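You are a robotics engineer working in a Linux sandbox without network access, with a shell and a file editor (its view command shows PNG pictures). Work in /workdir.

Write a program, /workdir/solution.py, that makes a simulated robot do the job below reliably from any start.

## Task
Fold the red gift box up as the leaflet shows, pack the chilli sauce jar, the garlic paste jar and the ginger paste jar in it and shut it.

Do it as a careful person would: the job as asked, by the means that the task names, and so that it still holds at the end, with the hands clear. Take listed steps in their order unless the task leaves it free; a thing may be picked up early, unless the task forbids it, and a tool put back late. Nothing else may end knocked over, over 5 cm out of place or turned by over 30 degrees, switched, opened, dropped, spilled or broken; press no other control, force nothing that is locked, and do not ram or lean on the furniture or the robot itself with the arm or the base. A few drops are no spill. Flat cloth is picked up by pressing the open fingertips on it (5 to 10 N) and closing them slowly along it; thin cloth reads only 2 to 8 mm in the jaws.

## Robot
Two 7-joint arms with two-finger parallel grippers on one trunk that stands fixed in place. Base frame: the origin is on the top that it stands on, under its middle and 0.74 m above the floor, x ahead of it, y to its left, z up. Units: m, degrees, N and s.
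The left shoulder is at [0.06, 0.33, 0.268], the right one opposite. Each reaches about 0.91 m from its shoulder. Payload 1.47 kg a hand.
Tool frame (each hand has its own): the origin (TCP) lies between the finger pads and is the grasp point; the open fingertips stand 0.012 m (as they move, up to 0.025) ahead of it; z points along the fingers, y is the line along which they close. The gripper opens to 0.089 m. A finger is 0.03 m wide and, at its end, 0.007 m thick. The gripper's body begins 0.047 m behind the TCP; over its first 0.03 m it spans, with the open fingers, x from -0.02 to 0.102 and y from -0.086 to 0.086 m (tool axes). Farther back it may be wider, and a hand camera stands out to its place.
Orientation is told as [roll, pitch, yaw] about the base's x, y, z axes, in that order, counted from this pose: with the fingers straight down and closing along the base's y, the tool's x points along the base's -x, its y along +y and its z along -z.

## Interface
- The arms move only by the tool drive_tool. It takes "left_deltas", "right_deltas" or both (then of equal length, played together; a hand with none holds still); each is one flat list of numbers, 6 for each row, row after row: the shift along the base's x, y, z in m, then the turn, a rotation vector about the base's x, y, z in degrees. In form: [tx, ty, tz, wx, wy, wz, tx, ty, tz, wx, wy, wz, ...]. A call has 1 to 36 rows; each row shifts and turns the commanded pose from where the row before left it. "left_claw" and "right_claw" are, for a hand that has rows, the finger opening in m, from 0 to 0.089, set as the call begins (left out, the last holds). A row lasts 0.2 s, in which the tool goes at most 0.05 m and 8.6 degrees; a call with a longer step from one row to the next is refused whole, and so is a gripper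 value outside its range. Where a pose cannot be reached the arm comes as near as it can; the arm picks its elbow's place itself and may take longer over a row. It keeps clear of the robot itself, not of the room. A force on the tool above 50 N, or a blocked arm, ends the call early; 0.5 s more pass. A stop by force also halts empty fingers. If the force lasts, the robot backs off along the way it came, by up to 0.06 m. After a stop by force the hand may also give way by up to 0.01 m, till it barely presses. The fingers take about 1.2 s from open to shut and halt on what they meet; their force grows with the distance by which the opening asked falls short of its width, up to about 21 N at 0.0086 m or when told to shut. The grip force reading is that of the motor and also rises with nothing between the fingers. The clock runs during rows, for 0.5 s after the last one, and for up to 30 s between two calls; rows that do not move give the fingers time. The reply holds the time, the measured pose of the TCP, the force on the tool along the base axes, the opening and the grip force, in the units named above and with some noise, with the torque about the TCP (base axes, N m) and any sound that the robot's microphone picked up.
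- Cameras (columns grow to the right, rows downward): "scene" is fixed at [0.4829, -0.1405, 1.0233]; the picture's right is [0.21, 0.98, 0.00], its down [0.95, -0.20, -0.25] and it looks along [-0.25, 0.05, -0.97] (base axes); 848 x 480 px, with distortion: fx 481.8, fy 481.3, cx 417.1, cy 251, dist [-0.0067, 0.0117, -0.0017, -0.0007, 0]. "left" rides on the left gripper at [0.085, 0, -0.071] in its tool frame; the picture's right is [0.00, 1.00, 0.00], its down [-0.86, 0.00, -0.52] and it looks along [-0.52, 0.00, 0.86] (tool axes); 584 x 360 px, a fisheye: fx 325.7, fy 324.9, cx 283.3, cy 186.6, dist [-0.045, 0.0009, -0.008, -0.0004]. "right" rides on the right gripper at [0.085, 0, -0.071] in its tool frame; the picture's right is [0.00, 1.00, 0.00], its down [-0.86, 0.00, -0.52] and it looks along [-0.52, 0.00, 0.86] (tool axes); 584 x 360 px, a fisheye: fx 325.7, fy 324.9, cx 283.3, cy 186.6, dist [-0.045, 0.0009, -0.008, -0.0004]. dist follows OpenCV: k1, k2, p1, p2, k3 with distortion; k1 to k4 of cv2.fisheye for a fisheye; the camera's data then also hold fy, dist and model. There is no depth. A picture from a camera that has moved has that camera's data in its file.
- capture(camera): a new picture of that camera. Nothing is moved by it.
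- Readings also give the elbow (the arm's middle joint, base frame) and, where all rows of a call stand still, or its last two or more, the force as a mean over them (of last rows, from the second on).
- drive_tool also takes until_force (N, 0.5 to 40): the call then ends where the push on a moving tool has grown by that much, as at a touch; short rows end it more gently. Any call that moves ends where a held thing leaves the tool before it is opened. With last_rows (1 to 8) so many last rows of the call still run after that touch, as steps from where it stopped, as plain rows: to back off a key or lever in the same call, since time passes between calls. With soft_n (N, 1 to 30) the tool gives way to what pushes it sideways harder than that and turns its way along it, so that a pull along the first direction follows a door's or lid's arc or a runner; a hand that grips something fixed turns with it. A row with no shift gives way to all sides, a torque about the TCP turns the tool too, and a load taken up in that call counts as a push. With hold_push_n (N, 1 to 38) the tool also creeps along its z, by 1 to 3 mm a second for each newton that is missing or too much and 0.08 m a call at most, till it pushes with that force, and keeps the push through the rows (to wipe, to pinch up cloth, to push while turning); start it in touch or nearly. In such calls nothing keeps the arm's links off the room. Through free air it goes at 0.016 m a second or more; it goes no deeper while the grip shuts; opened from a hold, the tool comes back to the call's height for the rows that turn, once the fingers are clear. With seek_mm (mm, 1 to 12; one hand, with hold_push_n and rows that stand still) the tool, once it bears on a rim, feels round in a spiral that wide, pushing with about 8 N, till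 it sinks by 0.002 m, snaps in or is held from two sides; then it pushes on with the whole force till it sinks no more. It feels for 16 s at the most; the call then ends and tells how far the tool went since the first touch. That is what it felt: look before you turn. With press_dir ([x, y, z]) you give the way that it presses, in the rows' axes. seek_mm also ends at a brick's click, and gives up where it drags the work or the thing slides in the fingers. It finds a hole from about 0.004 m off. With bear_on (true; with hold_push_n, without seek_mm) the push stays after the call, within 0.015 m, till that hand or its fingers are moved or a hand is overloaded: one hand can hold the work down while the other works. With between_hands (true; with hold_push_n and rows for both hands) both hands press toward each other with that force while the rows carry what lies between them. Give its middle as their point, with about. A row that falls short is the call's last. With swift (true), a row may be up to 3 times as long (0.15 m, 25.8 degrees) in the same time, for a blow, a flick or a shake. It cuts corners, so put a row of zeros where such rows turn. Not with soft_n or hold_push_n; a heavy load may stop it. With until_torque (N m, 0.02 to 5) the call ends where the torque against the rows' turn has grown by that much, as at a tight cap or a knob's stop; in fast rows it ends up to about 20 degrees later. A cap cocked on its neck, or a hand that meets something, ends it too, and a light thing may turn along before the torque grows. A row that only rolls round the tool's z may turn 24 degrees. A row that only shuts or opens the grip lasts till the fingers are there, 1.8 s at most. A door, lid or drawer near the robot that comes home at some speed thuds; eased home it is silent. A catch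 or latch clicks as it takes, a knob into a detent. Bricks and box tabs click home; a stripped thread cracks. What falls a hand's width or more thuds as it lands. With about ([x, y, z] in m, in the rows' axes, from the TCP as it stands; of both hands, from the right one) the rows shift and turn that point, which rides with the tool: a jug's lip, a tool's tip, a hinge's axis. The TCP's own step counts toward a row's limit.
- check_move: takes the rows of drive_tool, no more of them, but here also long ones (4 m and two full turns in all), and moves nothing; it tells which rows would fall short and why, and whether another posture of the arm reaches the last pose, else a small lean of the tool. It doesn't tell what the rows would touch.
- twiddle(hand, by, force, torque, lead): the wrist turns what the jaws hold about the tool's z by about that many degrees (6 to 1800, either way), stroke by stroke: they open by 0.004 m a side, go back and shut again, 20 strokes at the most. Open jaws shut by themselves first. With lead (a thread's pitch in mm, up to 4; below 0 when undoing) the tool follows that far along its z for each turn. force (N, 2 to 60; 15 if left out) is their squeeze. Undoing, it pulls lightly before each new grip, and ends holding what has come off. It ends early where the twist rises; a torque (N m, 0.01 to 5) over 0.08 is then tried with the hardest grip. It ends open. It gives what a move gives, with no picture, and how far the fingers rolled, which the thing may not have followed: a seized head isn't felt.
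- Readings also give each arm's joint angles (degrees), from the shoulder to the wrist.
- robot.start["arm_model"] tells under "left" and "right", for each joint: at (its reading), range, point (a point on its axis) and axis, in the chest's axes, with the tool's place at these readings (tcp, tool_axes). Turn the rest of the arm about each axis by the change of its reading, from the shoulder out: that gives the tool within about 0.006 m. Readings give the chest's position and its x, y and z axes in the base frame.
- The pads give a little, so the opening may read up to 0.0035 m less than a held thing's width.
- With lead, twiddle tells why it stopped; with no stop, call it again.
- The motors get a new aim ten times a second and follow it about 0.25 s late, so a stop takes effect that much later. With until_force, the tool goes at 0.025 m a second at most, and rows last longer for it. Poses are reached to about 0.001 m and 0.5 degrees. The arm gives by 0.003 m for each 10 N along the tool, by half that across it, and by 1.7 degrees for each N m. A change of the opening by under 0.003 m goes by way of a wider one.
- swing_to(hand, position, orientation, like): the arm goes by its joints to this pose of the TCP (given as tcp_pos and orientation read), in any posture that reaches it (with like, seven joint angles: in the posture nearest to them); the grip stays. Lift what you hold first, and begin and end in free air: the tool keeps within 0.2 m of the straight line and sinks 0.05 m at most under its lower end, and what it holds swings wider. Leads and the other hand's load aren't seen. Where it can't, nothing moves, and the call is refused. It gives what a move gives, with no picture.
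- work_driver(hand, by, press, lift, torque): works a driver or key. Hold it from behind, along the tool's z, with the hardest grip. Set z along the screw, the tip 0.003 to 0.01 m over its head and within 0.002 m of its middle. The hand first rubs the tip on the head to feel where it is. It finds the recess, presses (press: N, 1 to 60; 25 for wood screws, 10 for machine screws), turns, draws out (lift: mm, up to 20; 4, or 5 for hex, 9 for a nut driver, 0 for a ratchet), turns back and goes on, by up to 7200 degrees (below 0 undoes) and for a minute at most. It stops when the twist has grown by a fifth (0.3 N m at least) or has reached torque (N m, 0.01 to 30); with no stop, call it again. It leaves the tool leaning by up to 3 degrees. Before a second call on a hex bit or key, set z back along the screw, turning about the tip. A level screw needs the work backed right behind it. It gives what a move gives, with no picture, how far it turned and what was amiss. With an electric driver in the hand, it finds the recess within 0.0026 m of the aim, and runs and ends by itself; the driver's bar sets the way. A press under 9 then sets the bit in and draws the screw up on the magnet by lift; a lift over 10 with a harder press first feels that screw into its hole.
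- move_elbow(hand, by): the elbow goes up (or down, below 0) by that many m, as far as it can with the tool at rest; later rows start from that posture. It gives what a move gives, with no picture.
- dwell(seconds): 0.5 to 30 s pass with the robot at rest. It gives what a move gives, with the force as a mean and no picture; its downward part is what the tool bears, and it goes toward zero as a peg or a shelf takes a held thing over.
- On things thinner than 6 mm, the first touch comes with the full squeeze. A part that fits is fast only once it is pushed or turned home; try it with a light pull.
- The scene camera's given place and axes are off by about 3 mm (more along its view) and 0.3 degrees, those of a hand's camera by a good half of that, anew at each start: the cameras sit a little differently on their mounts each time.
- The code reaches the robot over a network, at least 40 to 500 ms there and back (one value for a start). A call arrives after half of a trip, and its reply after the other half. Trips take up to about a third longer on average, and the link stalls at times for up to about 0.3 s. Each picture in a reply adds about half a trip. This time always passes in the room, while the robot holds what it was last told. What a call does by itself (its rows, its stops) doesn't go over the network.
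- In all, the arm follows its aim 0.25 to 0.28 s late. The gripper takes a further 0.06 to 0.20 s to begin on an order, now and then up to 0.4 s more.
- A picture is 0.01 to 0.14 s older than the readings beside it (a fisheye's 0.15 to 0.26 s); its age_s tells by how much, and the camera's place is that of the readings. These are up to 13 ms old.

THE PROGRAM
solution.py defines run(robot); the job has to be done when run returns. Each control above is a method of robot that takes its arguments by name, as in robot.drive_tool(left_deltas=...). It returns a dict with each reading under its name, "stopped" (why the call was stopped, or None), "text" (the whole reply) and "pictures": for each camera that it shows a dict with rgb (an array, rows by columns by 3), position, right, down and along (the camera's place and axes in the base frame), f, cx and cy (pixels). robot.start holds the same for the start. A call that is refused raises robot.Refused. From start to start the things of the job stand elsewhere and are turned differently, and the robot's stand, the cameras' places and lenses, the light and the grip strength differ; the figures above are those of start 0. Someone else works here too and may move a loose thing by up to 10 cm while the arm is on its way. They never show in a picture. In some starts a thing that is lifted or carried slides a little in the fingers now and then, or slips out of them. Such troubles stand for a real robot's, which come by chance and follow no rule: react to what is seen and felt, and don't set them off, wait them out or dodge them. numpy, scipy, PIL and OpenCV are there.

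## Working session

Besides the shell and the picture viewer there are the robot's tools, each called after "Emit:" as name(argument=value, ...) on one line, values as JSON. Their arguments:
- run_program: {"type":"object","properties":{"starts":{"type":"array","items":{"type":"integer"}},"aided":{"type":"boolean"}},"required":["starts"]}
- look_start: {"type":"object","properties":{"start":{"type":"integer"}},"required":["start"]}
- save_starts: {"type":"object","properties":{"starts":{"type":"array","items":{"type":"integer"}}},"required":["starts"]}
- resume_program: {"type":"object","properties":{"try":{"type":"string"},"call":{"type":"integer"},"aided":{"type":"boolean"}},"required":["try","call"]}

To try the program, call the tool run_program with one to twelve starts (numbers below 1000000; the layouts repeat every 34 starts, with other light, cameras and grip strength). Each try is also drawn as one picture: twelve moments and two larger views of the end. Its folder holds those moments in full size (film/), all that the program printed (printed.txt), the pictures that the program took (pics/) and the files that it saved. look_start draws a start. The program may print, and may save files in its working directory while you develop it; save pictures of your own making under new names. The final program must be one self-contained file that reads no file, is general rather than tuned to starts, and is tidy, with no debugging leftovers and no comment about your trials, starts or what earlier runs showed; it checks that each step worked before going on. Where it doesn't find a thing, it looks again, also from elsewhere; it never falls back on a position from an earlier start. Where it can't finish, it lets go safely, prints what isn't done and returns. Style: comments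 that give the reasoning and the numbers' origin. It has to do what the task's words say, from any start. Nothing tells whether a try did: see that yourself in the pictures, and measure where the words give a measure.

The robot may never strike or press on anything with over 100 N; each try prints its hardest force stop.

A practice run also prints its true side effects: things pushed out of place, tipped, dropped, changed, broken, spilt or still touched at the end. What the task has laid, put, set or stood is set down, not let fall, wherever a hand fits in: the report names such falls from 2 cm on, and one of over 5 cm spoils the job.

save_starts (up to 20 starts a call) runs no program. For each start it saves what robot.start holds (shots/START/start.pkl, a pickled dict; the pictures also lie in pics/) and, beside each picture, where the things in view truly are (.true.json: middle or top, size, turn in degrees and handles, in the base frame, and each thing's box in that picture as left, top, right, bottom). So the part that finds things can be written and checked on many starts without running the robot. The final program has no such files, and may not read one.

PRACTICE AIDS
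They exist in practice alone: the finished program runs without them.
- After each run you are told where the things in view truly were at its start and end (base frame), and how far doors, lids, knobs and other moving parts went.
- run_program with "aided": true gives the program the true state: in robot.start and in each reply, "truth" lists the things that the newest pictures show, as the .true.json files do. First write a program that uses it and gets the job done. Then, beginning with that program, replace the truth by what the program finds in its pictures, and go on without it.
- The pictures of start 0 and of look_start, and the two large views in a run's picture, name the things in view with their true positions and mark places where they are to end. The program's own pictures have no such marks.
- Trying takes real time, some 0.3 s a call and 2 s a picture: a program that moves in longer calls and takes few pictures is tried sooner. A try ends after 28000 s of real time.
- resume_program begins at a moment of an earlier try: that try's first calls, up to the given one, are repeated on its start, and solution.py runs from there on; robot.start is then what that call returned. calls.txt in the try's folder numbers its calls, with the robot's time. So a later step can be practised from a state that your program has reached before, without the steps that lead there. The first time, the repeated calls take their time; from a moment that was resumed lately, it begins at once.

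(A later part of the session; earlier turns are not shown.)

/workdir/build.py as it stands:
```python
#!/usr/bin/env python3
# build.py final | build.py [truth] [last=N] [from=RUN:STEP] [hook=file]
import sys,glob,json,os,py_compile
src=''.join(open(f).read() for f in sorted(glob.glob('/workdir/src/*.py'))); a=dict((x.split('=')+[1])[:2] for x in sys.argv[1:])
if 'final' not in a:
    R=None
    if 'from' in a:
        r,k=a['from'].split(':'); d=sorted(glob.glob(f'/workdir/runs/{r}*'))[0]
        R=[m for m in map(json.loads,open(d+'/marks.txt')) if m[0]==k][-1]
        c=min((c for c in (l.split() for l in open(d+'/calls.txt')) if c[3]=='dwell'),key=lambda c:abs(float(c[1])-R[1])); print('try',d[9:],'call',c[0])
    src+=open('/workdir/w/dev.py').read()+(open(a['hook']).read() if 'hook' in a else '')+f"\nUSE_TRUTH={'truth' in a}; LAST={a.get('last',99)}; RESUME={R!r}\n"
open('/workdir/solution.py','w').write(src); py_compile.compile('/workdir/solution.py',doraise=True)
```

```bash
cd /workdir; cat src/g_job.py
```

```text
# ------------------------------------------------------------------------------------------------
# The job
# ------------------------------------------------------------------------------------------------

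SLIDING = Stance(0, 0, 30, 0, 20)  # leaning forward keeps the wrists away from the shoulders


class Step(NamedTuple):
    what: str
    act: callable
    done: callable
    unsure: tuple = ()  # the folds that are measured afresh afterwards
    with_jars: bool = False
    tries: int = 4


class Job(Folding, Packing):
    def steps(self):
        def folded(least, *names):
            return lambda: all(self.box.folds[name] >= least for name in names)

        def ears(side, end):
            names = ("back ear" + end, "front ear" + end)
            return Step("fold the ears in", lambda: self.fold_ears(side), folded(EAR_IN, *names), names)

        def side_wall(side):
            return Step("roll a side wall in", lambda: self.fold_side(side), lambda: side in self.latched)

        return [
            Step("clear the table", self.set_a_jar_aside, lambda: not self.awkward_jars(), (), True, 7),
            Step("lay the blank straight", self.slide_blank, lambda: self.box.is_at(*LIFTING_PLACE)),
            Step("raise the front wall", self.raise_front_wall, folded(FRONT_UP, "front"), ("front",), tries=5),
            Step("raise the back wall", self.raise_back_wall, folded(30, "back"), ("back", "front")),
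            Step("crease the back wall", self.overfold_back_wall, folded(68, "back"), ("back",)),
            Step("crease the front wall", self.overfold_front_wall, folded(70, "front"), ("front",)),
            ears(-1, "+"), ears(1, "-"), side_wall(-1), side_wall(1),
            Step("pack the jars", self.pack_a_jar, lambda: len(self.packed) == 3, (), True, 10),
            Step("crease the tuck flap", self.crease_tuck_flap, folded(45, "flap"), ("flap",)),
            Step("shut the lid", self.shut_lid, self.lid_is_shut, ("lid", "flap", "wing-", "wing+")),
        ]

    def slide_blank(self):
        """Two fingertips slide the flat blank to the middle; it clings to them twice as well as to the table."""
        box, arms = self.box, self.arms
        if abs(wrap(box.yaw - LIFTING_PLACE[1])) > 75:
            raise Unfinished("there is no room to turn the blank round")
        stages = box.stages_to(*LIFTING_PLACE, 9)
        spots = self.sliding_spots(stages[::4])

        def fingers(stage, z):
            return {hand: stage.put((*spots[hand], z[hand]), SLIDING.pose.axes, NEAR_EDGE) for hand in SIGN}

        arms.move_both([fingers(stages[0], dict.fromkeys(SIGN, z)) for z in (130, 12)], jaws=dict.fromkeys(SIGN, 0), hold=2)
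        self.check_box_is_still_there()
        z = dict.fromkeys(SIGN, 3.0)
        for _ in range(6):
            z = {hand: z[hand] - 1.3 * (arms.force(hand)[2] < 7) for hand in SIGN}
            arms.move_both([fingers(stages[0], z)], step=3, hold=2)
            if min(arms.force(hand)[2] for hand in SIGN) >= 7:
                break
        arms.move_both([fingers(stage, z) for stage in stages[1:]], step=10, hold=2)
        self.box = stages[-1]
        arms.move_both([fingers(self.box, dict.fromkeys(SIGN, z)) for z in (8, 130)], step=20)

    def sliding_spots(self, stages):
        """A spot (u, v) of the blank for either hand, such that all along the way the hands are
        at ease, well apart and over the table."""
        spots = BLANK.faces[np.min([BLANK.panel_at(BLANK.faces + 18 * heading(angle)[:2])
                                    for angle in range(0, 360, 45)], axis=0) >= 0]
        places = np.array([stage.centre[:2] + spots @ stage.axes[:2, :2].T for stage in stages])
        costs = {}
        for hand in SIGN:
            costs[hand] = (length(places - (240, 140 * SIGN[hand])) ** 2).sum(axis=0)
            for k in range(len(spots)):
                stances = [SLIDING._replace(x=x, y=y) for x, y in places[:, k]]
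                if (places[-1, k, 0] > 285 or min(stance.polar(hand)[0] for stance in stances) < 235
                        or self.clearance(stances, self.jars) < 8):
                    costs[hand][k] = np.inf
        apart = (places[:, :, None, 1] - places[:, None, :, 1]).min(axis=0) > 210
        total = np.where(apart, costs["left"][:, None] + costs["right"], np.inf)
        if np.isinf(total.min()):
            raise Unfinished("the blank is out of reach")
        return dict(zip(SIGN, spots[list(np.unravel_index(total.argmin(), total.shape))]))

    def lid_is_shut(self):
        """The lid is level; a wing or the flap left outside would be folded by less than 60."""
        folds = self.box.folds
        return folds["back"] + folds["lid"] > 177 and min(folds["flap"], folds["wing-"], folds["wing+"]) > 60

    def survey(self):
        """Find the blank and the jars. The flat blank also serves to calibrate the cameras."""
        for hand in SIGN:
            self.arms.swing(hand, aside(hand).pose)
        self.box = Box((250, 0), 90)
        self.stand_back()
        self.views = self.eyes.look()
        views = self.look_around([across])
        if not self.eyes.locate(self.box, views, reach=ANYWHERE, turn=180):
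            raise Unfinished("the blank is not to be seen")
        self.eyes.calibrate(self.box, views)
        self.left_wall = self.eyes.find_left_wall(views)
        self.note_jars(self.eyes.find_jars(views))

    def carry_out(self, step):
        """Act and look, till the step is seen to be done."""
        if step.with_jars and (self.latched or len(self.jars) < 3):
            self.find_jars()
        troubles = 0
        for _ in range(step.tries):
            if step.done():
                return
            try:
                step.act()
            except (Trouble, self.arms.robot.Refused) as trouble:
                print(f"{step.what}: {trouble}")
                self.get_clear()
                troubles += 1
            if step.with_jars:
                self.find_jars(thoroughly=troubles > 1)
            else:
                self.watch(step.unsure)
        if not step.done():
            raise Unfinished("it did not work in several tries")


def run(robot):
    job = Job(robot)
    to_do = job.steps()
    try:
        job.survey()
        while to_do:
            job.carry_out(to_do[0])
            to_do.pop(0)
    except (Unfinished, Trouble, robot.Refused) as reason:
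        job.get_clear()
        print(f"Stopped: {reason}. Not done: {'; '.join(step.what for step in to_do)}.")
        return
    print("The box is folded, packed with the three jars and shut.")
```

```bash
cd /workdir; cat src/a_geometry.py src/b_arms.py
```

```text
"""Fold the red gift box up, pack the three jars in it and shut it.

The blank is a roll-end mailer. Folded card springs back to about 0.575 of the angle that it was
taken to, so whatever has to stay up by itself is first folded well past its place. The steps
follow the leaflet: front and back wall, ears, side walls rolled in till their tabs click; then
the jars; then tuck flap, wings and lid. After each step both hands stand back, and a model of the
card is fitted to the pictures to see where the box is and whether the step took.

Lengths are in mm, angles in degrees and forces in N; metres appear only in calls to the robot.
"""
from typing import NamedTuple

import cv2
import numpy as np
from scipy.spatial.transform import Rotation

UP = np.array([0.0, 0.0, 1.0])
SIGN = {"left": 1, "right": -1}
SHOULDER = {"left": np.array([60.0, 330.0]), "right": np.array([60.0, -330.0])}

# Places on the shut fingers, in tool axes: they end 24.3 ahead of the TCP, 29 wide and 13 thick.
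TIP = np.array([0.0, 0.0, 24.3])
FAR_EDGE = np.array([-14.5, 0.0, 24.3])  # the edge away from the hand's camera
NEAR_EDGE = np.array([14.5, 0.0, 24.3])
TCP = np.zeros(3)


class Trouble(Exception):
    """A step did not go as planned; the hands get clear and it is tried again."""


class Unfinished(Exception):
    """The job cannot go on."""


# ------------------------------------------------------------------------------------------------
# Geometry
# ------------------------------------------------------------------------------------------------

def sin(angle):
    return np.sin(np.radians(angle))


def cos(angle):
    return np.cos(np.radians(angle))


def tan(angle):
    return np.tan(np.radians(angle))


def wrap(angle):
    return (angle + 180) % 360 - 180


def vec(*parts):
    return np.array(parts, float)


def length(vectors):
    return np.linalg.norm(vectors, axis=-1)


def dot(a, b):
    return (a * b).sum(axis=-1)


def unit(vectors):
    return vectors / np.maximum(length(vectors), 1e-9)[..., None]


def heading(angle):
    return vec(cos(angle), sin(angle), 0)


def rotation(rotvec):
    return Rotation.from_rotvec(rotvec, degrees=True).as_matrix()


def between(first, last, count):
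    """Even steps from first (left out) to last."""
    return np.linspace(first, last, count + 1)[1:]


def tool_axes(top, camera):
    """Axes of a hand whose wrist lies towards `top` and whose camera lies towards `camera`."""
    z = -unit(top)
    x = unit(camera - z * (camera @ z))
    return np.column_stack([x, np.cross(z, x), z])


class Pose(NamedTuple):
    place: np.ndarray
    axes: np.ndarray

    def shifted(self, by):
        return Pose(self.place + by, self.axes)

    def drawn_back(self, by):
        return self.shifted(-by * self.axes[:, 2])

    def turned(self, rotvec, about):
        turn = rotation(rotvec)
        return Pose(about + turn @ (self.place - about), turn @ self.axes)

    def step_to(self, other):
        """Shift and rotation vector that lead to the other pose."""
        turn = Rotation.from_matrix(other.axes @ self.axes.T).as_rotvec(degrees=True)
        return np.r_[other.place - self.place, turn]


# ------------------------------------------------------------------------------------------------
# The box
# ------------------------------------------------------------------------------------------------
# Box axes: u along the long side, v towards the lid, z up, from the middle of the floor's underside.
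# All sizes are measured on the flat blank. The card is 3 thick and hinges at mid-thickness.

HALF_CARD = 1.5
WALL_HINGE, WALL = 56.5, 65.0  # front and back wall: v of the hinge, height
SIDE_HINGE, EAR_HINGE, WING_HINGE = 98.3, 95.0, 87.5  # u of the hinges
SIDE_END = 233.5  # u of the flat side flap's end
LID = 109.4  # from the lid's hinge to the tuck flap's


class Panel(NamedTuple):
    parent: str
    hinge: tuple  # a point (u, v) of the crease
    axis: tuple  # a positive turn about it folds the panel up and in
    outline: list


def blank_panels():
    """The blank's panels, parents first. Names ending in - and + lie towards -u and +u."""
    def mirrored(half):
        return half + [(-u, v) for u, v in reversed(half)]

    def strip(u0, v0, u1, v1):
        return [(u0, -v0), (u1, -v1), (u1, v1), (u0, v0)]

    panels = {
        "floor": Panel("", (0, 0), (0, 0), mirrored([(98.3, -56.5), (98.3, 56.5)])),
        "front": Panel("floor", (0, -56.5), (-1, 0), mirrored([(95, -121.5), (95, -56.5)])),
        "back": Panel("floor", (0, 56.5), (1, 0), mirrored([(95, 56.5), (95, 121.5)])),
        "lid": Panel("back", (0, 121.5), (1, 0), mirrored([(87.5, 121.5), (87.5, 231)])),
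        "flap": Panel("lid", (0, 231), (1, 0), mirrored([(81, 231), (81, 270), (76, 282), (64, 289.5)])),
    }
    ear = [(95, 60), (147.3, 60), (147.3, 103), (122, 117), (95, 119.4)]
    wing = [(87.5, 124), (95, 124), (119, 139.5), (142.5, 169), (142.5, 205), (87.5, 225.5)]
    for sign, end in ((-1, "-"), (1, "+")):
        for name, parent, hinge, outline in (
                ("front ear", "front", 95, [(u, -v) for u, v in ear]),
                ("back ear", "back", 95, ear),
                ("wing", "lid", 87.5, wing),
                ("outer", "floor", 98.3, strip(98.3, 57.5, 163.4, 57.5)),
                ("ridge", "outer" + end, 163.4, strip(163.4, 55, 170, 55)),
                ("inner", "ridge" + end, 170, strip(170, 54, 233.5, 51))):
            panels[name + end] = Panel(parent, (sign * hinge, 0), (0, -sign),
                                       [(sign * u, v) for u, v in outline])
    return panels


PANELS = blank_panels()


def panel_places(folds):
    """For each panel the turn and shift that take it from the flat blank to its folded place."""
    places = {"": (np.eye(3), np.zeros(3))}
    for name, panel in PANELS.items():
        fold = rotation(vec(*panel.axis, 0) * folds[name])
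        hinge = vec(*panel.hinge, HALF_CARD)
        turn, shift = places[panel.parent]
        places[name] = (turn @ fold, shift + turn @ (hinge - fold @ hinge))
    return places


class Box:
    """Where the box is and how far each crease is folded.

    Every step is written once, for a `worker` hand at -u and a `helper` hand at +u. With
    side = -1 the u axis is mirrored and the hands change parts.
    """

    def __init__(self, centre, yaw, folds=()):
        self.centre, self.yaw, self.side = vec(centre[0], centre[1], 0), yaw, 1
        self.folds = dict.fromkeys(PANELS, 0.0) | dict(folds)

    def face(self, side):
        """Choose the side to work on; returns (worker, helper)."""
        self.side = side
        return ("right", "left") if side > 0 else ("left", "right")

    def near(self, name):
        """The name of such a panel on the worker's side."""
        return name + ("-" if self.side > 0 else "+")

    @property
    def axes(self):
        return rotation(UP * self.yaw) * [self.side, 1, 1]

    def way(self, direction):
        return self.axes @ np.asarray(direction, float)

    def point(self, place):
        return self.centre + self.way(place)

    def lean(self, to_u, to_v, camera=-90):
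        """Fingers down, the wrist leaning by these angles; camera towards 0 = +u, -90 = the front."""
        return tool_axes(self.way([tan(to_u), tan(to_v), 1]), self.way(heading(camera)))

    def put(self, place, axes, part=TIP):
        """The pose that brings this part of the hand to this place of the box."""
        return Pose(self.point(place) - axes @ part, axes)

    def place_of(self, pose, part=TIP):
        return self.axes.T @ (pose.place + pose.axes @ part - self.centre)

    def is_at(self, centre, yaw):
        return length(self.centre[:2] - centre) < 20 and abs(wrap(self.yaw - yaw)) < 6

    def stages_to(self, centre, yaw, count):
        """The box at even stages of a slide from here to there, both ends included."""
        return [Box(self.centre[:2] + t * (centre - self.centre[:2]), self.yaw + t * wrap(yaw - self.yaw), self.folds)
                for t in np.linspace(0, 1, count)]


def on_wall(end, angle, u, reach, gap=0.0):
    """A place `gap` outside the back (end = 1) or front (-1) wall's plane, `reach` from its hinge."""
    out = gap + HALF_CARD
    return vec(u, end * (WALL_HINGE + reach * cos(angle) + out * sin(angle)),
               HALF_CARD + reach * sin(angle) - out * cos(angle))


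def on_lid(tilt, u, reach, inside=0.0, back_wall=88.0):
    """A place `inside` the lid's mid-plane; the lid's tilt counts forward from upright."""
    return vec(u, WALL_HINGE + WALL * cos(back_wall) - reach * sin(tilt) - inside * cos(tilt),
               HALF_CARD + WALL * sin(back_wall) + reach * cos(tilt) - inside * sin(tilt))


def finger_depth(axes, normal):
    """How far the shut fingertips' nearest corner stands out from their middle along a normal."""
    return np.abs(axes.T @ normal) @ [14.5, 6.5, 0]


# ------------------------------------------------------------------------------------------------
# The arms
# ------------------------------------------------------------------------------------------------

FINGERS_DOWN = np.diag([-1.0, 1.0, -1.0])  # the tool's axes at orientation [0, 0, 0]
MAX_ROWS = 36
# Joint angles with the hand over the table's front. The last joint is near its middle, and the left
# elbow is turned inward by the third one, since a wall may stand only 200 beside that shoulder.
POSTURE = {"left": [-8, -11, 30, 121, 13, 82, 27], "right": [22, -10, 2, 122, 9, 81, 31]}


def as_rows(steps):
    return [float(x) for step in steps for x in (*step[:3] / 1000, *step[3:])]


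class Arms:
    """Moves by poses instead of by rows, and keeps the latest readings."""

    def __init__(self, robot):
        self.robot = robot
        self.reading = robot.start
        self.clicks = 0
        self.jaws = {hand: self.width(hand) for hand in SIGN}  # the openings last asked for
        # Rows count from the commanded pose, which under load is not the measured one.
        self.aim = {hand: self.pose(hand) for hand in SIGN}

    def note(self, reply):
        self.reading = reply
        self.clicks += sum(line.count("click") for line in reply["text"].splitlines()
                           if line.startswith("heard"))

    def pose(self, hand):
        turn = Rotation.from_euler("xyz", self.reading[hand + "_orientation"], degrees=True)
        return Pose(1000 * np.array(self.reading[hand + "_tcp_pos"]), turn.as_matrix() @ FINGERS_DOWN)

    def joints(self, hand):
        return np.array(self.reading[hand + "_joint angles"])

    def force(self, hand):
        return np.array(self.reading.get(hand + "_mean force", self.reading[hand + "_wrist_force"]))

    def width(self, hand):
        return 1000 * self.reading[hand + "_width"]

    def go(self, hand, *poses, jaws=None, **options):
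        """Move one hand through poses; see move()."""
        return self.move({hand: list(poses) or [self.aim[hand]]},
                         jaws={} if jaws is None else {hand: jaws}, **options)

    def move(self, paths, jaws=None, step=30, hold=0, touch=None, carrying=False):
        """Move the hands together through their poses, `step` mm a row at most.

        `hold` still rows follow, for the fingers or for a steady force reading. With `touch` the
        move ends where the push has grown by that much; returns whether it ran to its end.
        """
        legs = max(map(len, paths.values()))
        paths = {hand: path + path[-1:] * (legs - len(path)) for hand, path in paths.items()}
        rows, leg_of_row = self.cut_into_rows(paths, step, hold)
        self.jaws.update(jaws or {})
        options = {hand + "_claw": float(width) / 1000 for hand, width in (jaws or {}).items()}
        if touch:
            options["until_force"] = touch
        for first in range(0, len(leg_of_row), MAX_ROWS):
            deltas = {hand + "_deltas": as_rows(rows[hand][first:first + MAX_ROWS]) for hand in paths}
            self.note(self.robot.drive_tool(**deltas, **options))
            stopped = self.reading["stopped"]
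            if not stopped and "hand out of reach" in self.reading["text"]:
                self.aim.update({hand: self.pose(hand) for hand in paths})
                miss = max(length(self.aim[hand].place - path[-1].place) for hand, path in paths.items())
                if miss > 8:
                    raise Trouble(f"a hand fell {miss:.0f} mm short")
                return True
            if not stopped:
                continue
            # A stop sets the aims of both hands to where they are, so a pin has to be put back.
            pins = {hand: [aim] for hand, aim in self.aim.items()
                    if hand not in paths and length(aim.place - self.pose(hand).place) > 3}
            self.aim = {hand: self.pose(hand) for hand in SIGN}
            if "held thing" in stopped and not carrying:
                if pins:
                    self.move(pins, step=2)
                # Card that brushes both fingers and leaves them counts as a held thing, too. The move
                # goes on, unless it was a hard push: that would be built up again on top of what is left.
                if any(length(self.force(hand)) > 15 for hand in paths):
                    return True
                row = first + int(stopped.split("row ")[1].split()[0].strip(",.:;")) - 1
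                leg = leg_of_row[min(row, len(leg_of_row) - 1)]
                return self.move({hand: path[leg:] for hand, path in paths.items()},
                                 jaws, step, hold, touch)
            if touch and "held thing" not in stopped:
                return False
            raise Trouble(stopped)
        self.aim.update({hand: path[-1] for hand, path in paths.items()})
        return True

    def move_both(self, pairs, **options):
        """Like move(), with a pose for either hand at each stage."""
        return self.move({hand: [pair[hand] for pair in pairs] for hand in SIGN}, **options)

    def cut_into_rows(self, paths, step, hold):
        rows, leg_of_row = {hand: [] for hand in paths}, []
        for leg in range(max(map(len, paths.values()))):
            steps = {hand: (path[leg - 1] if leg else self.aim[hand]).step_to(path[leg])
                     for hand, path in paths.items()}
            count = int(np.ceil(max(max(length(s[:3]) / step, length(s[3:]) / 7, 0.5)
                                    for s in steps.values()) - 1e-6))
            for hand in paths:
                rows[hand] += [steps[hand] / count] * count
            leg_of_row += [leg] * count
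        for hand in paths:
            rows[hand] += [np.zeros(6)] * hold
        return rows, leg_of_row + leg_of_row[-1:] * hold

    def settle(self, hands=SIGN, tolerance=2.5):
        """In free air, mend any offset that a stop or the arm's own error has left in the aims."""
        wanted = {hand: [self.aim[hand]] for hand in hands
                  if length(self.aim[hand].place - self.pose(hand).place) > tolerance}
        if wanted:
            self.aim.update({hand: self.pose(hand) for hand in wanted})
            self.move(wanted, hold=2)

    def swing(self, hand, pose):
        """Go by the joints, into the arm's usual posture."""
        orientation = Rotation.from_matrix(pose.axes @ FINGERS_DOWN).as_euler("xyz", degrees=True)
        self.note(self.robot.swing_to(hand=hand, position=(pose.place / 1000).tolist(),
                                      orientation=orientation.tolist(), like=POSTURE[hand]))
        self.aim[hand] = self.pose(hand) if self.reading["stopped"] else pose

    def skeleton(self, hand, angles):
        """A point on each joint's axis, the axes, and the tool's pose at these joint angles."""
        model = self.robot.start["arm_model"][hand]
        turn, shift, points, axes = np.eye(3), 1000 * vec(*self.reading["chest position"]), [], []
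        for point, axis, angle in zip(1000 * np.array(model["point"]), np.array(model["axis"]), angles - model["at"]):
            points.append(turn @ point + shift)
            axes.append(turn @ axis)
            turn = turn @ rotation(axis * angle)
            shift = points[-1] - turn @ point
        tool = Pose(turn @ (1000 * vec(*model["tcp"])) + shift, turn @ np.array(model["tool_axes"]).T)
        return np.array(points), np.array(axes), tool

    def elbows(self, hand, poses):
        """How far the elbow is bent, and how far to the left it reaches, all along a way. The robot
        takes the least joint motion for each small step, and so does this."""
        angles = self.joints(hand)
        for pose in poses:
            for share in (1 / 4, 1 / 3, 1 / 2, 1, 1):
                points, axes, tool = self.skeleton(hand, angles)
                # The forearm's end is a drum on the elbow's axis, 58 in radius and 130 out.
                yield angles[3], points[3, 1] + 130 * abs(axes[3, 1]) + 58 * length(axes[3, [0, 2]])
                slopes = np.hstack([np.radians(np.cross(axes, tool.place - points)), axes]).T
                angles = angles + np.linalg.lstsq(slopes, share * tool.step_to(pose), rcond=None)[0]

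    def can_follow(self, hand, poses, wall):
        """Whether the arm gets through these poses without meeting its limits, the robot or the wall.
        At the elbow's end, 181, the arm swings it far aside, and on the left that is the wall."""
        if hand == "left" and any(bend > 180 or left > wall - 8 for bend, left in self.elbows(hand, poses)):
            return False
        steps = [a.step_to(b) for a, b in zip([self.aim[hand]] + poses, poses)]
        try:
            verdict = self.robot.check_move(**{hand + "_deltas": as_rows(steps)})
        except self.robot.Refused:
            return False
        return "fall short" not in verdict["text"]

    def press(self, hand, wanted):
        """Build up a push on the card by small steps, till the force on the tool is `wanted`.

        Card slides on the table once the sideways force passes 0.4 of the downward one, so the
        sideways part is kept in proportion all the way. The arm gives by 0.1 to 0.5 mm for each
        newton, depending on its posture, so the gain adapts.
        """
        gain, missing = 0.17, 0.0
        for _ in range(18):
            force = self.force(hand)
            error = wanted - force
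            if length(error[:2]) < 0.15 * wanted[2] and -0.35 < error[2] / wanted[2] < 0.1:
                break
            if missing * error[2] < -20:
                gain = max(0.05, gain / 2)
            elif missing * error[2] > 0 and abs(missing - error[2]) < 4:
                gain = min(0.35, gain * 1.3)
            missing = error[2]
            error[:2] = wanted[:2] * min(1, force[2] / wanted[2]) - force[:2]
            error[2] = np.clip(error[2], -7, 7 if length(error[:2]) < 2 + 0.2 * force[2] else 1)
            self.go(hand, self.aim[hand].shifted(-gain * error * [0.6, 0.6, 1]), step=2, hold=2)
        if self.force(hand)[2] < 0.6 * wanted[2]:
            raise Trouble("the card could not be held down")

    def pinch(self, hand, least, most, what):
        self.go(hand, jaws=0, hold=6)
        if not least < self.width(hand) < most:
            raise Trouble(f"the {what} is not in the jaws")
```

```bash
cd /workdir; cat src/d_bench.py w/dev.py; ./build.py
```

```text
# ------------------------------------------------------------------------------------------------
# What all steps share
# ------------------------------------------------------------------------------------------------

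WRIST = 247  # from the TCP back to the wrist
ANYWHERE = 400  # a search that reaches this far covers the table


class Stance(NamedTuple):
    """A hand with level jaws; its camera lies towards `azimuth`, and its wrist leans that way."""
    x: float
    y: float
    z: float
    azimuth: float
    tilt: float

    @property
    def pose(self):
        way = heading(self.azimuth)
        return Pose(vec(self.x, self.y, self.z), tool_axes(way * sin(self.tilt) + UP * cos(self.tilt), way))

    def at(self, z):
        return self._replace(z=z)

    def polar(self, hand):
        """The wrist's distance and bearing from the shoulder, height, twist of the hand, tilt."""
        wrist = vec(self.x, self.y) + WRIST * sin(self.tilt) * heading(self.azimuth)[:2] - SHOULDER[hand]
        bearing = np.degrees(np.arctan2(wrist[1], wrist[0]))
        return vec(length(wrist), bearing, self.z, wrap(self.azimuth - bearing), self.tilt)


def orbit(hand, first, last):
    """A way round the shoulder. A straight one could fold the arm up or wind up its last joint."""
    first, last = first.polar(hand), last.polar(hand)
    stances = []
    for radius, bearing, z, twist, tilt in between(first, last, 1 + int(max(abs(last - first) / [90, 18, 90, 45, 20]))):
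        x, y = SHOULDER[hand] + (radius * heading(bearing) - WRIST * sin(tilt) * heading(bearing + twist))[:2]
        stances.append(Stance(x, y, z, bearing + twist, tilt))
    return stances


def watching(hand):
    """In front of the box and clear of it, with all of it in the hand's camera."""
    return Stance(385, 150 * SIGN[hand], 255, 10 * SIGN[hand], 15)


def aside(hand):
    """Out of the other hand's way, and looking at the table on the hand's own side."""
    return Stance(385, 315 * SIGN[hand], 255, 10 * SIGN[hand], 15)


def across(hand):
    """Over the middle, looking between the arms."""
    return Stance(290, 30 * SIGN[hand], 300, -120 * SIGN[hand], -8)


def outward(hand):
    """Looking behind the hand's own arm."""
    return Stance(270, 375 * SIGN[hand], 270, -35 * SIGN[hand], -5)


class Bench:
    """The arms, the cameras and what is known about the things."""

    def __init__(self, robot):
        self.arms = Arms(robot)
        self.eyes = Eyes(robot, self.arms)
        self.box = None
        self.views = []
        self.latched = set()  # the sides whose tabs have clicked

    def stand_back(self):
        self.arms.move({hand: [watching(hand).pose] for hand in SIGN}, hold=2)
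        for hand in SIGN:  # an elbow wanders off as the hand goes its rounds
            if abs(self.arms.joints(hand)[2] - POSTURE[hand][2]) > 10:
                self.arms.swing(hand, watching(hand).pose)
        self.arms.settle()

    def look(self, unsure=()):
        """Bring the box's place up to date, and the folds named as unsure."""
        self.views = self.eyes.look()
        return self.eyes.locate(self.box, self.views, unsure)

    def watch(self, unsure=()):
        self.stand_back()
        if not (self.look(unsure) or self.eyes.locate(self.box, self.look_around([across]), unsure, ANYWHERE, 180)):
            raise Unfinished("the box is not to be seen")

    def look_around(self, lookouts, enough=lambda views: False):
        """Add pictures from either side to the last ones, and from these lookouts till there are enough."""
        self.arms.move({hand: [aside(hand).pose] for hand in SIGN}, jaws=dict.fromkeys(SIGN, 89), hold=4)
        views = self.views + self.eyes.look()
        for lookout in lookouts:
            for hand in SIGN:
                if not enough(views):
                    self.arms.go(hand, *[stance.pose for stance in orbit(hand, aside(hand), lookout(hand))], hold=2)
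                    views += self.eyes.look([hand])
                    self.arms.go(hand, *[stance.pose for stance in orbit(hand, lookout(hand), aside(hand))])
        self.stand_back()
        return views

    def check_box_is_still_there(self):
        """A last look from close by, as someone may have moved the box while the hand was coming."""
        if self.eyes.has_moved(self.box, self.eyes.look()):
            raise Trouble("the box has been moved")

    def get_clear(self):
        """Let go of the card and draw both hands back along their fingers."""
        for hand in SIGN:
            pose = self.arms.pose(hand)
            if pose.place[2] > 200 and pose.place[0] > 300:
                continue
            width = self.arms.width(hand)
            try:
                if width > 40 and self.arms.jaws[hand] == 0:  # a jar is never let fall
                    self.arms.go(hand, pose.shifted(UP * (30 - pose.place[2])), step=5, touch=4)
                    pose, width = self.arms.pose(hand), 56
                self.arms.go(hand, self.arms.aim[hand].drawn_back(2), jaws=max(width, 28) if width > 1 else 0, hold=4)
                self.arms.go(hand, pose.drawn_back(90), step=10)
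                place, axes = self.arms.aim[hand]
                self.arms.go(hand, Pose(vec(place[0], place[1], max(place[2], 170)), axes), step=20)
            except Trouble as trouble:
                print(f"while getting clear: {trouble}")



# ======================= development harness (never part of the final file) =======================
import pickle, base64, json, zlib, copy, time as _time
TN={'front wall':'front','back wall':'back','lid':'lid','tuck flap':'flap'}
for _s,_e in (('left','-'),('right','+')):
    for _a,_b in (('front ear','front ear'),('back ear','back ear'),('lid wing','wing'),('outer wall','outer'),('wall top','ridge'),('inner wall','inner')): TN[_s+' '+_a]=_b+_e
class Spy:
    def __init__(s,r): s.r=r; s.start=r.start; s.Refused=r.Refused; s.truth={}; s.fresh={}; s.shots=[]; s.t=0; s.n=0; s.fmax=0; s.ymax=0
    def __getattr__(s,k):
        def f(**kw):
            o=getattr(s.r,k)(**kw); s.n+=1
            if 'time_s' in o: s.t=o['time_s']
            if 'left_elbow' in o: s.last=o; P,X,_=s.job.arms.skeleton('left',np.array(o['left_joint angles'])); s.ymax=max(s.ymax,(P[3,1]+130*abs(X[3,1])+58*length(X[3,[0,2]]))/1000)
            if k=='capture':
                t={x['name'].replace('red gift box ',''):x for x in o.get('truth') or []}; s.truth.update(t); s.fresh.update(t)
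                s.shots.append((kw['camera'],int(o['pictures'][kw['camera']]['rgb'].sum())))
            elif k!='check_move':
                s.fresh={}
                import sys; fr=sys._getframe(1); names=[]
                while fr and len(names)<3:
                    if fr.f_code.co_name not in ('move','go','note','<lambda>','carry_out','run','move_both'): names.append(fr.f_code.co_name)
                    fr=fr.f_back
                with open('trace.txt','a') as tf: tf.write(f"{s.n} {s.t:.0f} {'<'.join(names[:2])} "+' '.join(h[0].upper()+('*' if h+'_deltas' in kw else ' ')+','.join(f'{x*1000:.0f}' for x in o[h+'_tcp_pos'])+' F'+','.join(f'{x:.0f}' for x in o.get(h+'_mean force',o[h+'_wrist_force']))+f" w{o[h+'_width']*1000:.1f}" for h in SIGN)+f" ey{o['left_elbow'][1]*1000:.0f},{o['right_elbow'][1]*1000:.0f} {(o['stopped'] or '')[:60]} |{o['left_joint angles']}{o['right_joint angles']}\n")
                if o.get('stopped') and 'until_force' not in kw and 'held thing' not in o['stopped']: print('  STOP',s.t,o['stopped'][:90])
                for l in o['text'].split('\n'):
                    if l.startswith('heard'): log('  **',l,s.t)
            return o
        return f
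def log(*a,**k):
    with open('log.txt','a') as f: print(*a,file=f)
def true_box(t):
    if 'red gift box' not in t: return None
    loc={'left outer wall':(-98.3,0),'right outer wall':(98.3,0),'front wall':(0,-56.5),'back wall':(0,56.5)}
    A=[(0,0)]; W=[t['red gift box']['centre'][:2]]
    for k in loc:
        if k in t: A.append(loc[k]); W.append(t[k]['pivot'][:2])
    A=np.array(A,float)@[1,1j]; W=np.array(W)@[1000,1000j]
    a=np.angle(((W-W.mean())*np.conj(A-A.mean())).sum()+8000*np.exp(1j*np.radians(t['red gift box']['yaw'])))
    c=(W-A*np.exp(1j*a)).mean(); return vec(c.real,c.imag,0),float(np.degrees(a))
def true_folds(t): return {TN[k]:x['now'] for k,x in t.items() if k in TN and 'now' in x}
def short(f): return ' '.join(f"{''.join(w[0] for w in k.rstrip('+-').split())+k[-1]*(k[-1] in '+-') if k!='flap' else 'tf'}={v:.0f}" for k,v in sorted(f.items()) if abs(v)>1.5)
def install(job,spy):
    E=job.eyes; look0=E.look; recs=[]
    def look(*a,**k):
        n=len(spy.shots); v=look0(*a,**k)
        with open('looks.pkl','ab') as f: pickle.dump(dict(t=spy.t,tag=getattr(job,'tag',''),shots=spy.shots[n:],truth=dict(spy.fresh),reading={k:x for k,x in job.arms.reading.items() if k not in ('pictures','text','truth')},folds=dict(job.box.folds) if job.box else None,box=(job.box.centre,job.box.yaw) if job.box else None),f)
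        return v
    E.look=look; fit0=E.fit
    def fit(*a,**k): E.last=fit0(*a,**k); return E.last
    E.fit=fit
    if USE_TRUTH:
        def locate(box,views,unsure=()):
            tb=true_box(spy.fresh) or true_box(spy.truth); box.centre,box.yaw=tb; box.folds.update(true_folds(spy.fresh))
            if 'lid' not in spy.fresh and box.folds['wing-']>80 and 'lid' in unsure: box.folds['lid']=90
            return True
        E.locate=locate; E.calibrate=lambda *a:None
        E.has_moved=lambda box,views:bool(true_box(spy.fresh)) and length(true_box(spy.fresh)[0]-box.centre)>8
        def find_jars(views,near=None):
            J=[vec(*x['centre'][:2])*1000 for k,x in spy.truth.items() if k.endswith('jar')]
            return J if near is None else sorted(J,key=lambda j:length(j-near))[:1]
        E.find_jars=find_jars
def report(job,spy,tag):
    b=job.box; tb=true_box(spy.fresh); tf=true_folds(spy.fresh)
    err='' if not tb else ' err %.1f %.1f %.2f'%(*(b.centre-tb[0])[:2],b.yaw-tb[1])
    est={k:b.folds[k] for k in b.folds if not tf or (k in tf and abs(tf[k]-b.folds[k])>4)}
    (print if 'FAIL' in tag or spy.ymax>job.left_wall/1000-0.01 else log)(f"[{spy.t:.0f}s] {tag}: box {b.centre[0]:.0f},{b.centre[1]:.0f},{b.yaw:.0f}{'' if USE_TRUTH else err} {short(tf)}{' | est '+short(est) if est and not USE_TRUTH else ''} ey{spy.ymax:.2f}",flush=True); spy.ymax=0
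def mark(job,spy,name):
    job.arms.note(spy.dwell(seconds=0.5))
    st={k:v for k,v in job.__dict__.items() if k not in ('arms','eyes','views','box')}
    ey={k:v for k,v in job.eyes.__dict__.items() if k not in ('robot','arms') and not callable(v)}
    blob=base64.b64encode(zlib.compress(pickle.dumps((st,job.box.__dict__,ey,{h:tuple(p) for h,p in job.arms.aim.items()},spy.truth,spy.start['arm_model'])))).decode()
    with open('marks.txt','a') as f: f.write(json.dumps([name,spy.t,blob])+'\n')
def run(robot):
    spy=Spy(robot); first=0
    if RESUME:
        st,bx,ey,aim,spy.truth,spy.start['arm_model']=pickle.loads(zlib.decompress(base64.b64decode(RESUME[2])))
    job=spy.job=Job(spy); install(job,spy); steps=job.steps()
    if RESUME:
        job.__dict__.update(st); job.box=Box((0,0),0); job.box.__dict__.update(bx); job.eyes.__dict__.update(ey); job.arms.aim={h:Pose(*p) for h,p in aim.items()}; first=int(RESUME[0])
    else:
        job.tag='survey'; job.survey(); report(job,spy,'survey'); log('jars',np.round(job.jars).astype(int).tolist(),'wall',job.left_wall)
    if "HOOK" in globals():
        try: HOOK(job,spy)
        except SystemExit: return
    try:
        for i in range(first,min(LAST+1,len(steps))):
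            job.tag=str(i); mark(job,spy,str(i)); job.carry_out(steps[i]); report(job,spy,f'{i} {steps[i].what}')
            if steps[i].with_jars: log('  jars',np.round(job.jars).astype(int).tolist(),np.round(job.packed).astype(int).tolist())
    except (Unfinished,Trouble,robot.Refused) as e:
        report(job,spy,f'FAILED at {i}: {e}'); job.get_clear()
    print('ended',job.tag,'calls',spy.n,'cpu',round(_time.process_time()))
```

Emit:
run_program(starts=[83,85,89,92,96,65,66,67,40,41,35], aided=true)

```text
start 83: the program ran to its end; ended at 172 s after 109 calls; force stops 4, the hardest at 50 N; side effects: none; picture: runs/065_start83/film.png
truly, at the start (base frame, m): red gift box middle [0.185, 0.155, 0.002], turned 113.0 degrees; chilli sauce jar middle [0.303, 0.363, 0.02], turned -172.0 degrees; red gift box inside top [0.182, 0.153, 0.003], turned 113.0 degrees; garlic paste jar middle [0.16, 0.538, 0.02], turned -65.0 degrees; ginger paste jar middle [0.104, -0.154, 0.02], turned 35.0 degrees; red gift box left front ear middle [0.313, 0.078, 0.002], turned to -0.0 degrees (shut 90.0, open 0.0); red gift box left inner wall middle [0.264, -0.031, 0.002], turned to 0.0 degrees (shut 90.0, open 0.0); red gift box left wall top middle [0.25, 0.001, 0.002], turned to 0.0 degrees (shut 90.0, open 0.0); red gift box left outer wall middle [0.236, 0.034, 0.002], turned to -0.0 degrees (shut 90.0, open 0.0); red gift box right front ear middle [0.219, 0.299, 0.002], turned to -0.0 degrees (shut 90.0, open 0.0); red gift box front wall middle [0.267, 0.189, 0.002], turned to 0.0 degrees (shut 90.0, open 0.0); red gift box left back ear middle [0.151, 0.01, 0.002], turned to 0.0 degrees (shut 90.0, open 0.0)
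truly, at the end (base frame, m): red gift box middle [0.216, 0.096, 0.002], turned 107.0 degrees; chilli sauce jar middle [0.303, 0.363, 0.02], turned -172.0 degrees; red gift box inside top [0.212, 0.094, 0.003], turned 107.0 degrees; garlic paste jar middle [0.16, 0.538, 0.02], turned -65.0 degrees; ginger paste jar middle [0.269, -0.345, 0.02], turned -40.0 degrees; red gift box front wall middle [0.301, 0.121, 0.002], turned to 0.1 degrees (shut 90.0, open 0.0); red gift box left inner wall middle [0.275, -0.098, 0.002], turned to 0.1 degrees (shut 90.0, open 0.0); red gift box right front ear middle [0.265, 0.236, 0.002], turned to 0.1 degrees (shut 90.0, open 0.0); red gift box left wall top middle [0.265, -0.064, 0.002], turned to -0.2 degrees (shut 90.0, open 0.0); red gift box left front ear middle [0.335, 0.006, 0.002], turned to 0.0 degrees (shut 90.0, open 0.0); red gift box left outer wall middle [0.254, -0.03, 0.002], turned to 0.0 degrees (shut 90.0, open 0.0); red gift box right outer wall middle [0.178, 0.221, 0.002], turned to 0.0 degrees (shut 90.0, open 0.0); red gift box right wall top middle [0.168, 0.255, 0.002], turned to 0.0 degrees (shut 90.0, open 0.0); red gift box left back ear middle [0.167, -0.045, 0.002], turned to 0.4 degrees (shut 90.0, open 0.0); red gift box right inner wall middle [0.157, 0.289, 0.002], turned to 0.0 degrees (shut 90.0, open 0.0); red gift box back wall middle [0.131, 0.07, 0.002], turned to 0.0 degrees (shut 90.0, open 0.0)
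truly, parts that move: red gift box left front ear turns from 90 (shut) to 0 (open) degrees: -0 at the start, -0 to -0 on the way, 0 at the end; red gift box left inner wall turns from 90 (shut) to 0 (open) degrees: 0 at the start, 0 to 0.2 on the way, 0.1 at the end; red gift box left wall top turns from 90 (shut) to 0 (open) degrees: 0 at the start, -0.2 to 0 on the way, -0.2 at the end; red gift box left outer wall turns from 90 (shut) to 0 (open) degrees: -0 at the start, -0 to -0 on the way, 0 at the end; red gift box right front ear turns from 90 (shut) to 0 (open) degrees: -0 at the start, -0 to 0.1 on the way, 0.1 at the end; red gift box front wall turns from 90 (shut) to 0 (open) degrees: 0 at the start, 0 to 0.2 on the way, 0.1 at the end; red gift box left back ear turns from 90 (shut) to 0 (open) degrees: 0 at the start, 0 to 0.4 on the way, 0.4 at the end; red gift box right outer wall turns from 90 (shut) to 0 (open) degrees: -0 at the start, -0 to -0 on the way, 0 at the end
  STOP 85.7 stopped in row 3 (left hand): the force on the tool passed its limit at 50 N (the readings
lay the blank straight: stopped in row 3 (left hand): the force on the tool passed its limit at 50 N (the readings are from after the stop); the commanded pose is now the measured one
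  STOP 109.1 stopped in row 5 (left hand): the force on the tool passed its limit at 50 N (the readings
lay the blank straight: stopped in row 5 (left hand): the force on the tool passed its limit at 50 N (the readings are from after the stop); the commanded pose is now the measured one
  STOP 135.5 stopped in row 9 (left hand): the force on the tool passed its limit at 50 N (the readings
lay the blank straight: stopped in row 9 (left hand): the force on the tool passed its limit at 50 N (the readings are from after the stop); the commanded pose is now the measured one
  STOP 158.6 stopped in row 5 (left hand): the force on the tool passed its limit at 50 N (the readings
lay the blank straight: stopped in row 5 (left hand): the force on the tool passed its limit at 50 N (the readings are from after the stop); the commanded pose is now the measured one
[171s] FAILED at 1: it did not work in several tries: box 217,95,107 err 0.3 -0.4 -0.01  ey0.47
ended 1 calls 109 cpu 10

start 85: the program ran to its end; ended at 1032 s after 521 calls; force stops 0; side effects: none; picture: runs/065_start85/film.png
truly, at the start (base frame, m): red gift box middle [0.271, -0.06, 0.002], turned 130.0 degrees; chilli sauce jar middle [0.13, 0.166, 0.02], turned -84.0 degrees; red gift box inside top [0.268, -0.062, 0.003], turned 130.0 degrees; garlic paste jar middle [0.36, 0.249, 0.02], turned 102.0 degrees; ginger paste jar middle [0.193, -0.465, 0.02], turned -178.0 degrees; red gift box front wall middle [0.339, -0.003, 0.002], turned to 0.0 degrees (shut 90.0, open 0.0); red gift box left inner wall middle [0.401, -0.215, 0.002], turned to 0.0 degrees (shut 90.0, open 0.0); red gift box left wall top middle [0.378, -0.188, 0.002], turned to 0.0 degrees (shut 90.0, open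 0.0); red gift box left outer wall middle [0.355, -0.16, 0.002], turned to -0.0 degrees (shut 90.0, open 0.0); red gift box right front ear middle [0.261, 0.089, 0.002], turned to -0.0 degrees (shut 90.0, open 0.0); red gift box left back ear middle [0.281, -0.208, 0.002], turned to 0.0 degrees (shut 90.0, open 0.0); red gift box left front ear middle [0.415, -0.095, 0.002], turned to -0.0 degrees (shut 90.0, open 0.0); red gift box left lid wing middle [0.207, -0.258, 0.002], turned to 0.0 degrees (shut 90.0, open 0.0); red gift box right outer wall middle [0.187, 0.041, 0.002], turned to -0.0 degrees (shut 90.0, open 0.0); red gift box back wall middle [0.203, -0.117, 0.002], turned to -0.0 degrees (shut 90.0, open 0.0); red gift box right wall top middle [0.164, 0.068, 0.002], turned to 0.0 degrees (shut 90.0, open 0.0)
truly, at the end (base frame, m): red gift box middle [0.243, 0.002, 0.002], turned 88.0 degrees; red gift box right wall top middle [0.245, 0.097, 0.067], turned to 83.5 degrees (shut 90.0, open 0.0); red gift box left wall top middle [0.24, -0.093, 0.067], turned to 85.1 degrees (shut 90.0, open 0.0); red gift box right front ear middle [0.28, 0.096, 0.035], turned to 89.8 degrees (shut 90.0, open 0.0); red gift box left front ear middle [0.275, -0.094, 0.035], turned to 89.5 degrees (shut 90.0, open 0.0); red gift box right lid wing middle [0.244, 0.09, 0.04], turned to 88.0 degrees (shut 90.0, open 0.0); red gift box right outer wall middle [0.246, 0.1, 0.034], turned to 89.7 degrees (shut 90.0, open 0.0); red gift box right inner wall middle [0.245, 0.094, 0.035], turned to 96.8 degrees (shut 90.0, open 0.0); red gift box left lid wing middle [0.239, -0.086, 0.04], turned to 88.0 degrees (shut 90.0, open 0.0); red gift box left outer wall middle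 [0.24, -0.097, 0.034], turned to 89.6 degrees (shut 90.0, open 0.0); red gift box left inner wall middle [0.24, -0.09, 0.035], turned to 95.3 degrees (shut 90.0, open 0.0); red gift box front wall middle [0.303, 0.0, 0.034], turned to 83.9 degrees (shut 90.0, open 0.0); red gift box lid middle [0.243, 0.002, 0.064], turned to 91.1 degrees (shut 90.0, open 0.0); red gift box tuck flap middle [0.297, 0.0, 0.033], turned to 88.4 degrees (shut 90.0, open 0.0); red gift box back wall middle [0.187, 0.003, 0.034], turned to 91.2 degrees (shut 90.0, open 0.0)
truly, parts that move: red gift box front wall turns from 90 (shut) to 0 (open) degrees: 0 at the start, -5.6 to 148.1 on the way, 83.9 at the end; red gift box left inner wall turns from 90 (shut) to 0 (open) degrees: 0 at the start, 0 to 110.1 on the way, 95.3 at the end; red gift box left wall top turns from 90 (shut) to 0 (open) degrees: 0 at the start, 0 to 91 on the way, 85.1 at the end; red gift box left outer wall turns from 90 (shut) to 0 (open) degrees: -0 at the start, -0 to 90.4 on the way, 89.6 at the end; red gift box right front ear turns from 90 (shut) to 0 (open) degrees: -0 at the start, -30.9 to 171.9 on the way, 89.8 at the end; red gift box left back ear turns from 90 (shut) to 0 (open) degrees: 0 at the start, -26.1 to 167.7 on the way, 89.5 at the end; red gift box left front ear turns from 90 (shut) to 0 (open) degrees: -0 at the start, -30.9 to 170.3 on the way, 89.5 at the end; red gift box left lid wing turns from 90 (shut) to 0 (open) degrees: 0 at the start, 0 to 92 on the way, 88 at the end
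ended 12 calls 521 cpu 30

start 89: the program ran to its end; ended at 1063 s after 544 calls; force stops 2, the hardest at 50 N; side effects: none; picture: runs/065_start89/film.png
truly, at the start (base frame, m): red gift box middle [0.246, 0.187, 0.002], turned 110.0 degrees; chilli sauce jar middle [0.264, 0.411, 0.02], turned -36.0 degrees; red gift box inside top [0.242, 0.185, 0.003], turned 110.0 degrees; garlic paste jar middle [0.158, 0.532, 0.02], turned 12.0 degrees; ginger paste jar middle [0.199, -0.318, 0.02], turned -15.0 degrees; red gift box left front ear middle [0.369, 0.103, 0.002], turned to -0.0 degrees (shut 90.0, open 0.0); red gift box left inner wall middle [0.314, -0.004, 0.002], turned to 0.0 degrees (shut 90.0, open 0.0); red gift box left wall top middle [0.302, 0.03, 0.002], turned to 0.0 degrees (shut 90.0, open 0.0); red gift box left outer wall middle [0.29, 0.063, 0.002], turned to -0.0 degrees (shut 90.0, open 0.0); red gift box front wall middle [0.329, 0.217, 0.002], turned to 0.0 degrees (shut 90.0, open 0.0); red gift box left back ear middle [0.204, 0.044, 0.002], turned to 0.0 degrees (shut 90.0, open 0.0); red gift box right inner wall middle [0.177, 0.377, 0.002], turned to 0.0 degrees (shut 90.0, open 0.0)
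truly, at the end (base frame, m): red gift box right wall top middle [0.249, 0.097, 0.067], turned to 84.7 degrees (shut 90.0, open 0.0); red gift box left wall top middle [0.239, -0.094, 0.067], turned to 87.5 degrees (shut 90.0, open 0.0); red gift box right front ear middle [0.283, 0.095, 0.035], turned to 89.5 degrees (shut 90.0, open 0.0); red gift box left front ear middle [0.273, -0.095, 0.035], turned to 89.6 degrees (shut 90.0, open 0.0); red gift box right lid wing middle [0.248, 0.089, 0.041], turned to 88.0 degrees (shut 90.0, open 0.0); red gift box right outer wall middle [0.249, 0.1, 0.034], turned to 89.6 degrees (shut 90.0, open 0.0); red gift box right inner wall middle [0.249, 0.093, 0.035], turned to 95.6 degrees (shut 90.0, open 0.0); red gift box left lid wing middle [0.238, -0.086, 0.041], turned to 88.1 degrees (shut 90.0, open 0.0); red gift box left outer wall middle [0.238, -0.097, 0.034], turned to 89.6 degrees (shut 90.0, open 0.0); red gift box left inner wall middle [0.239, -0.09, 0.035], turned to 92.8 degrees (shut 90.0, open 0.0); red gift box front wall middle [0.303, -0.002, 0.034], turned to 84.5 degrees (shut 90.0, open 0.0); red gift box lid middle [0.243, 0.002, 0.065], turned to 90.7 degrees (shut 90.0, open 0.0); red gift box tuck flap middle [0.298, -0.001, 0.034], turned to 88.7 degrees (shut 90.0, open 0.0)
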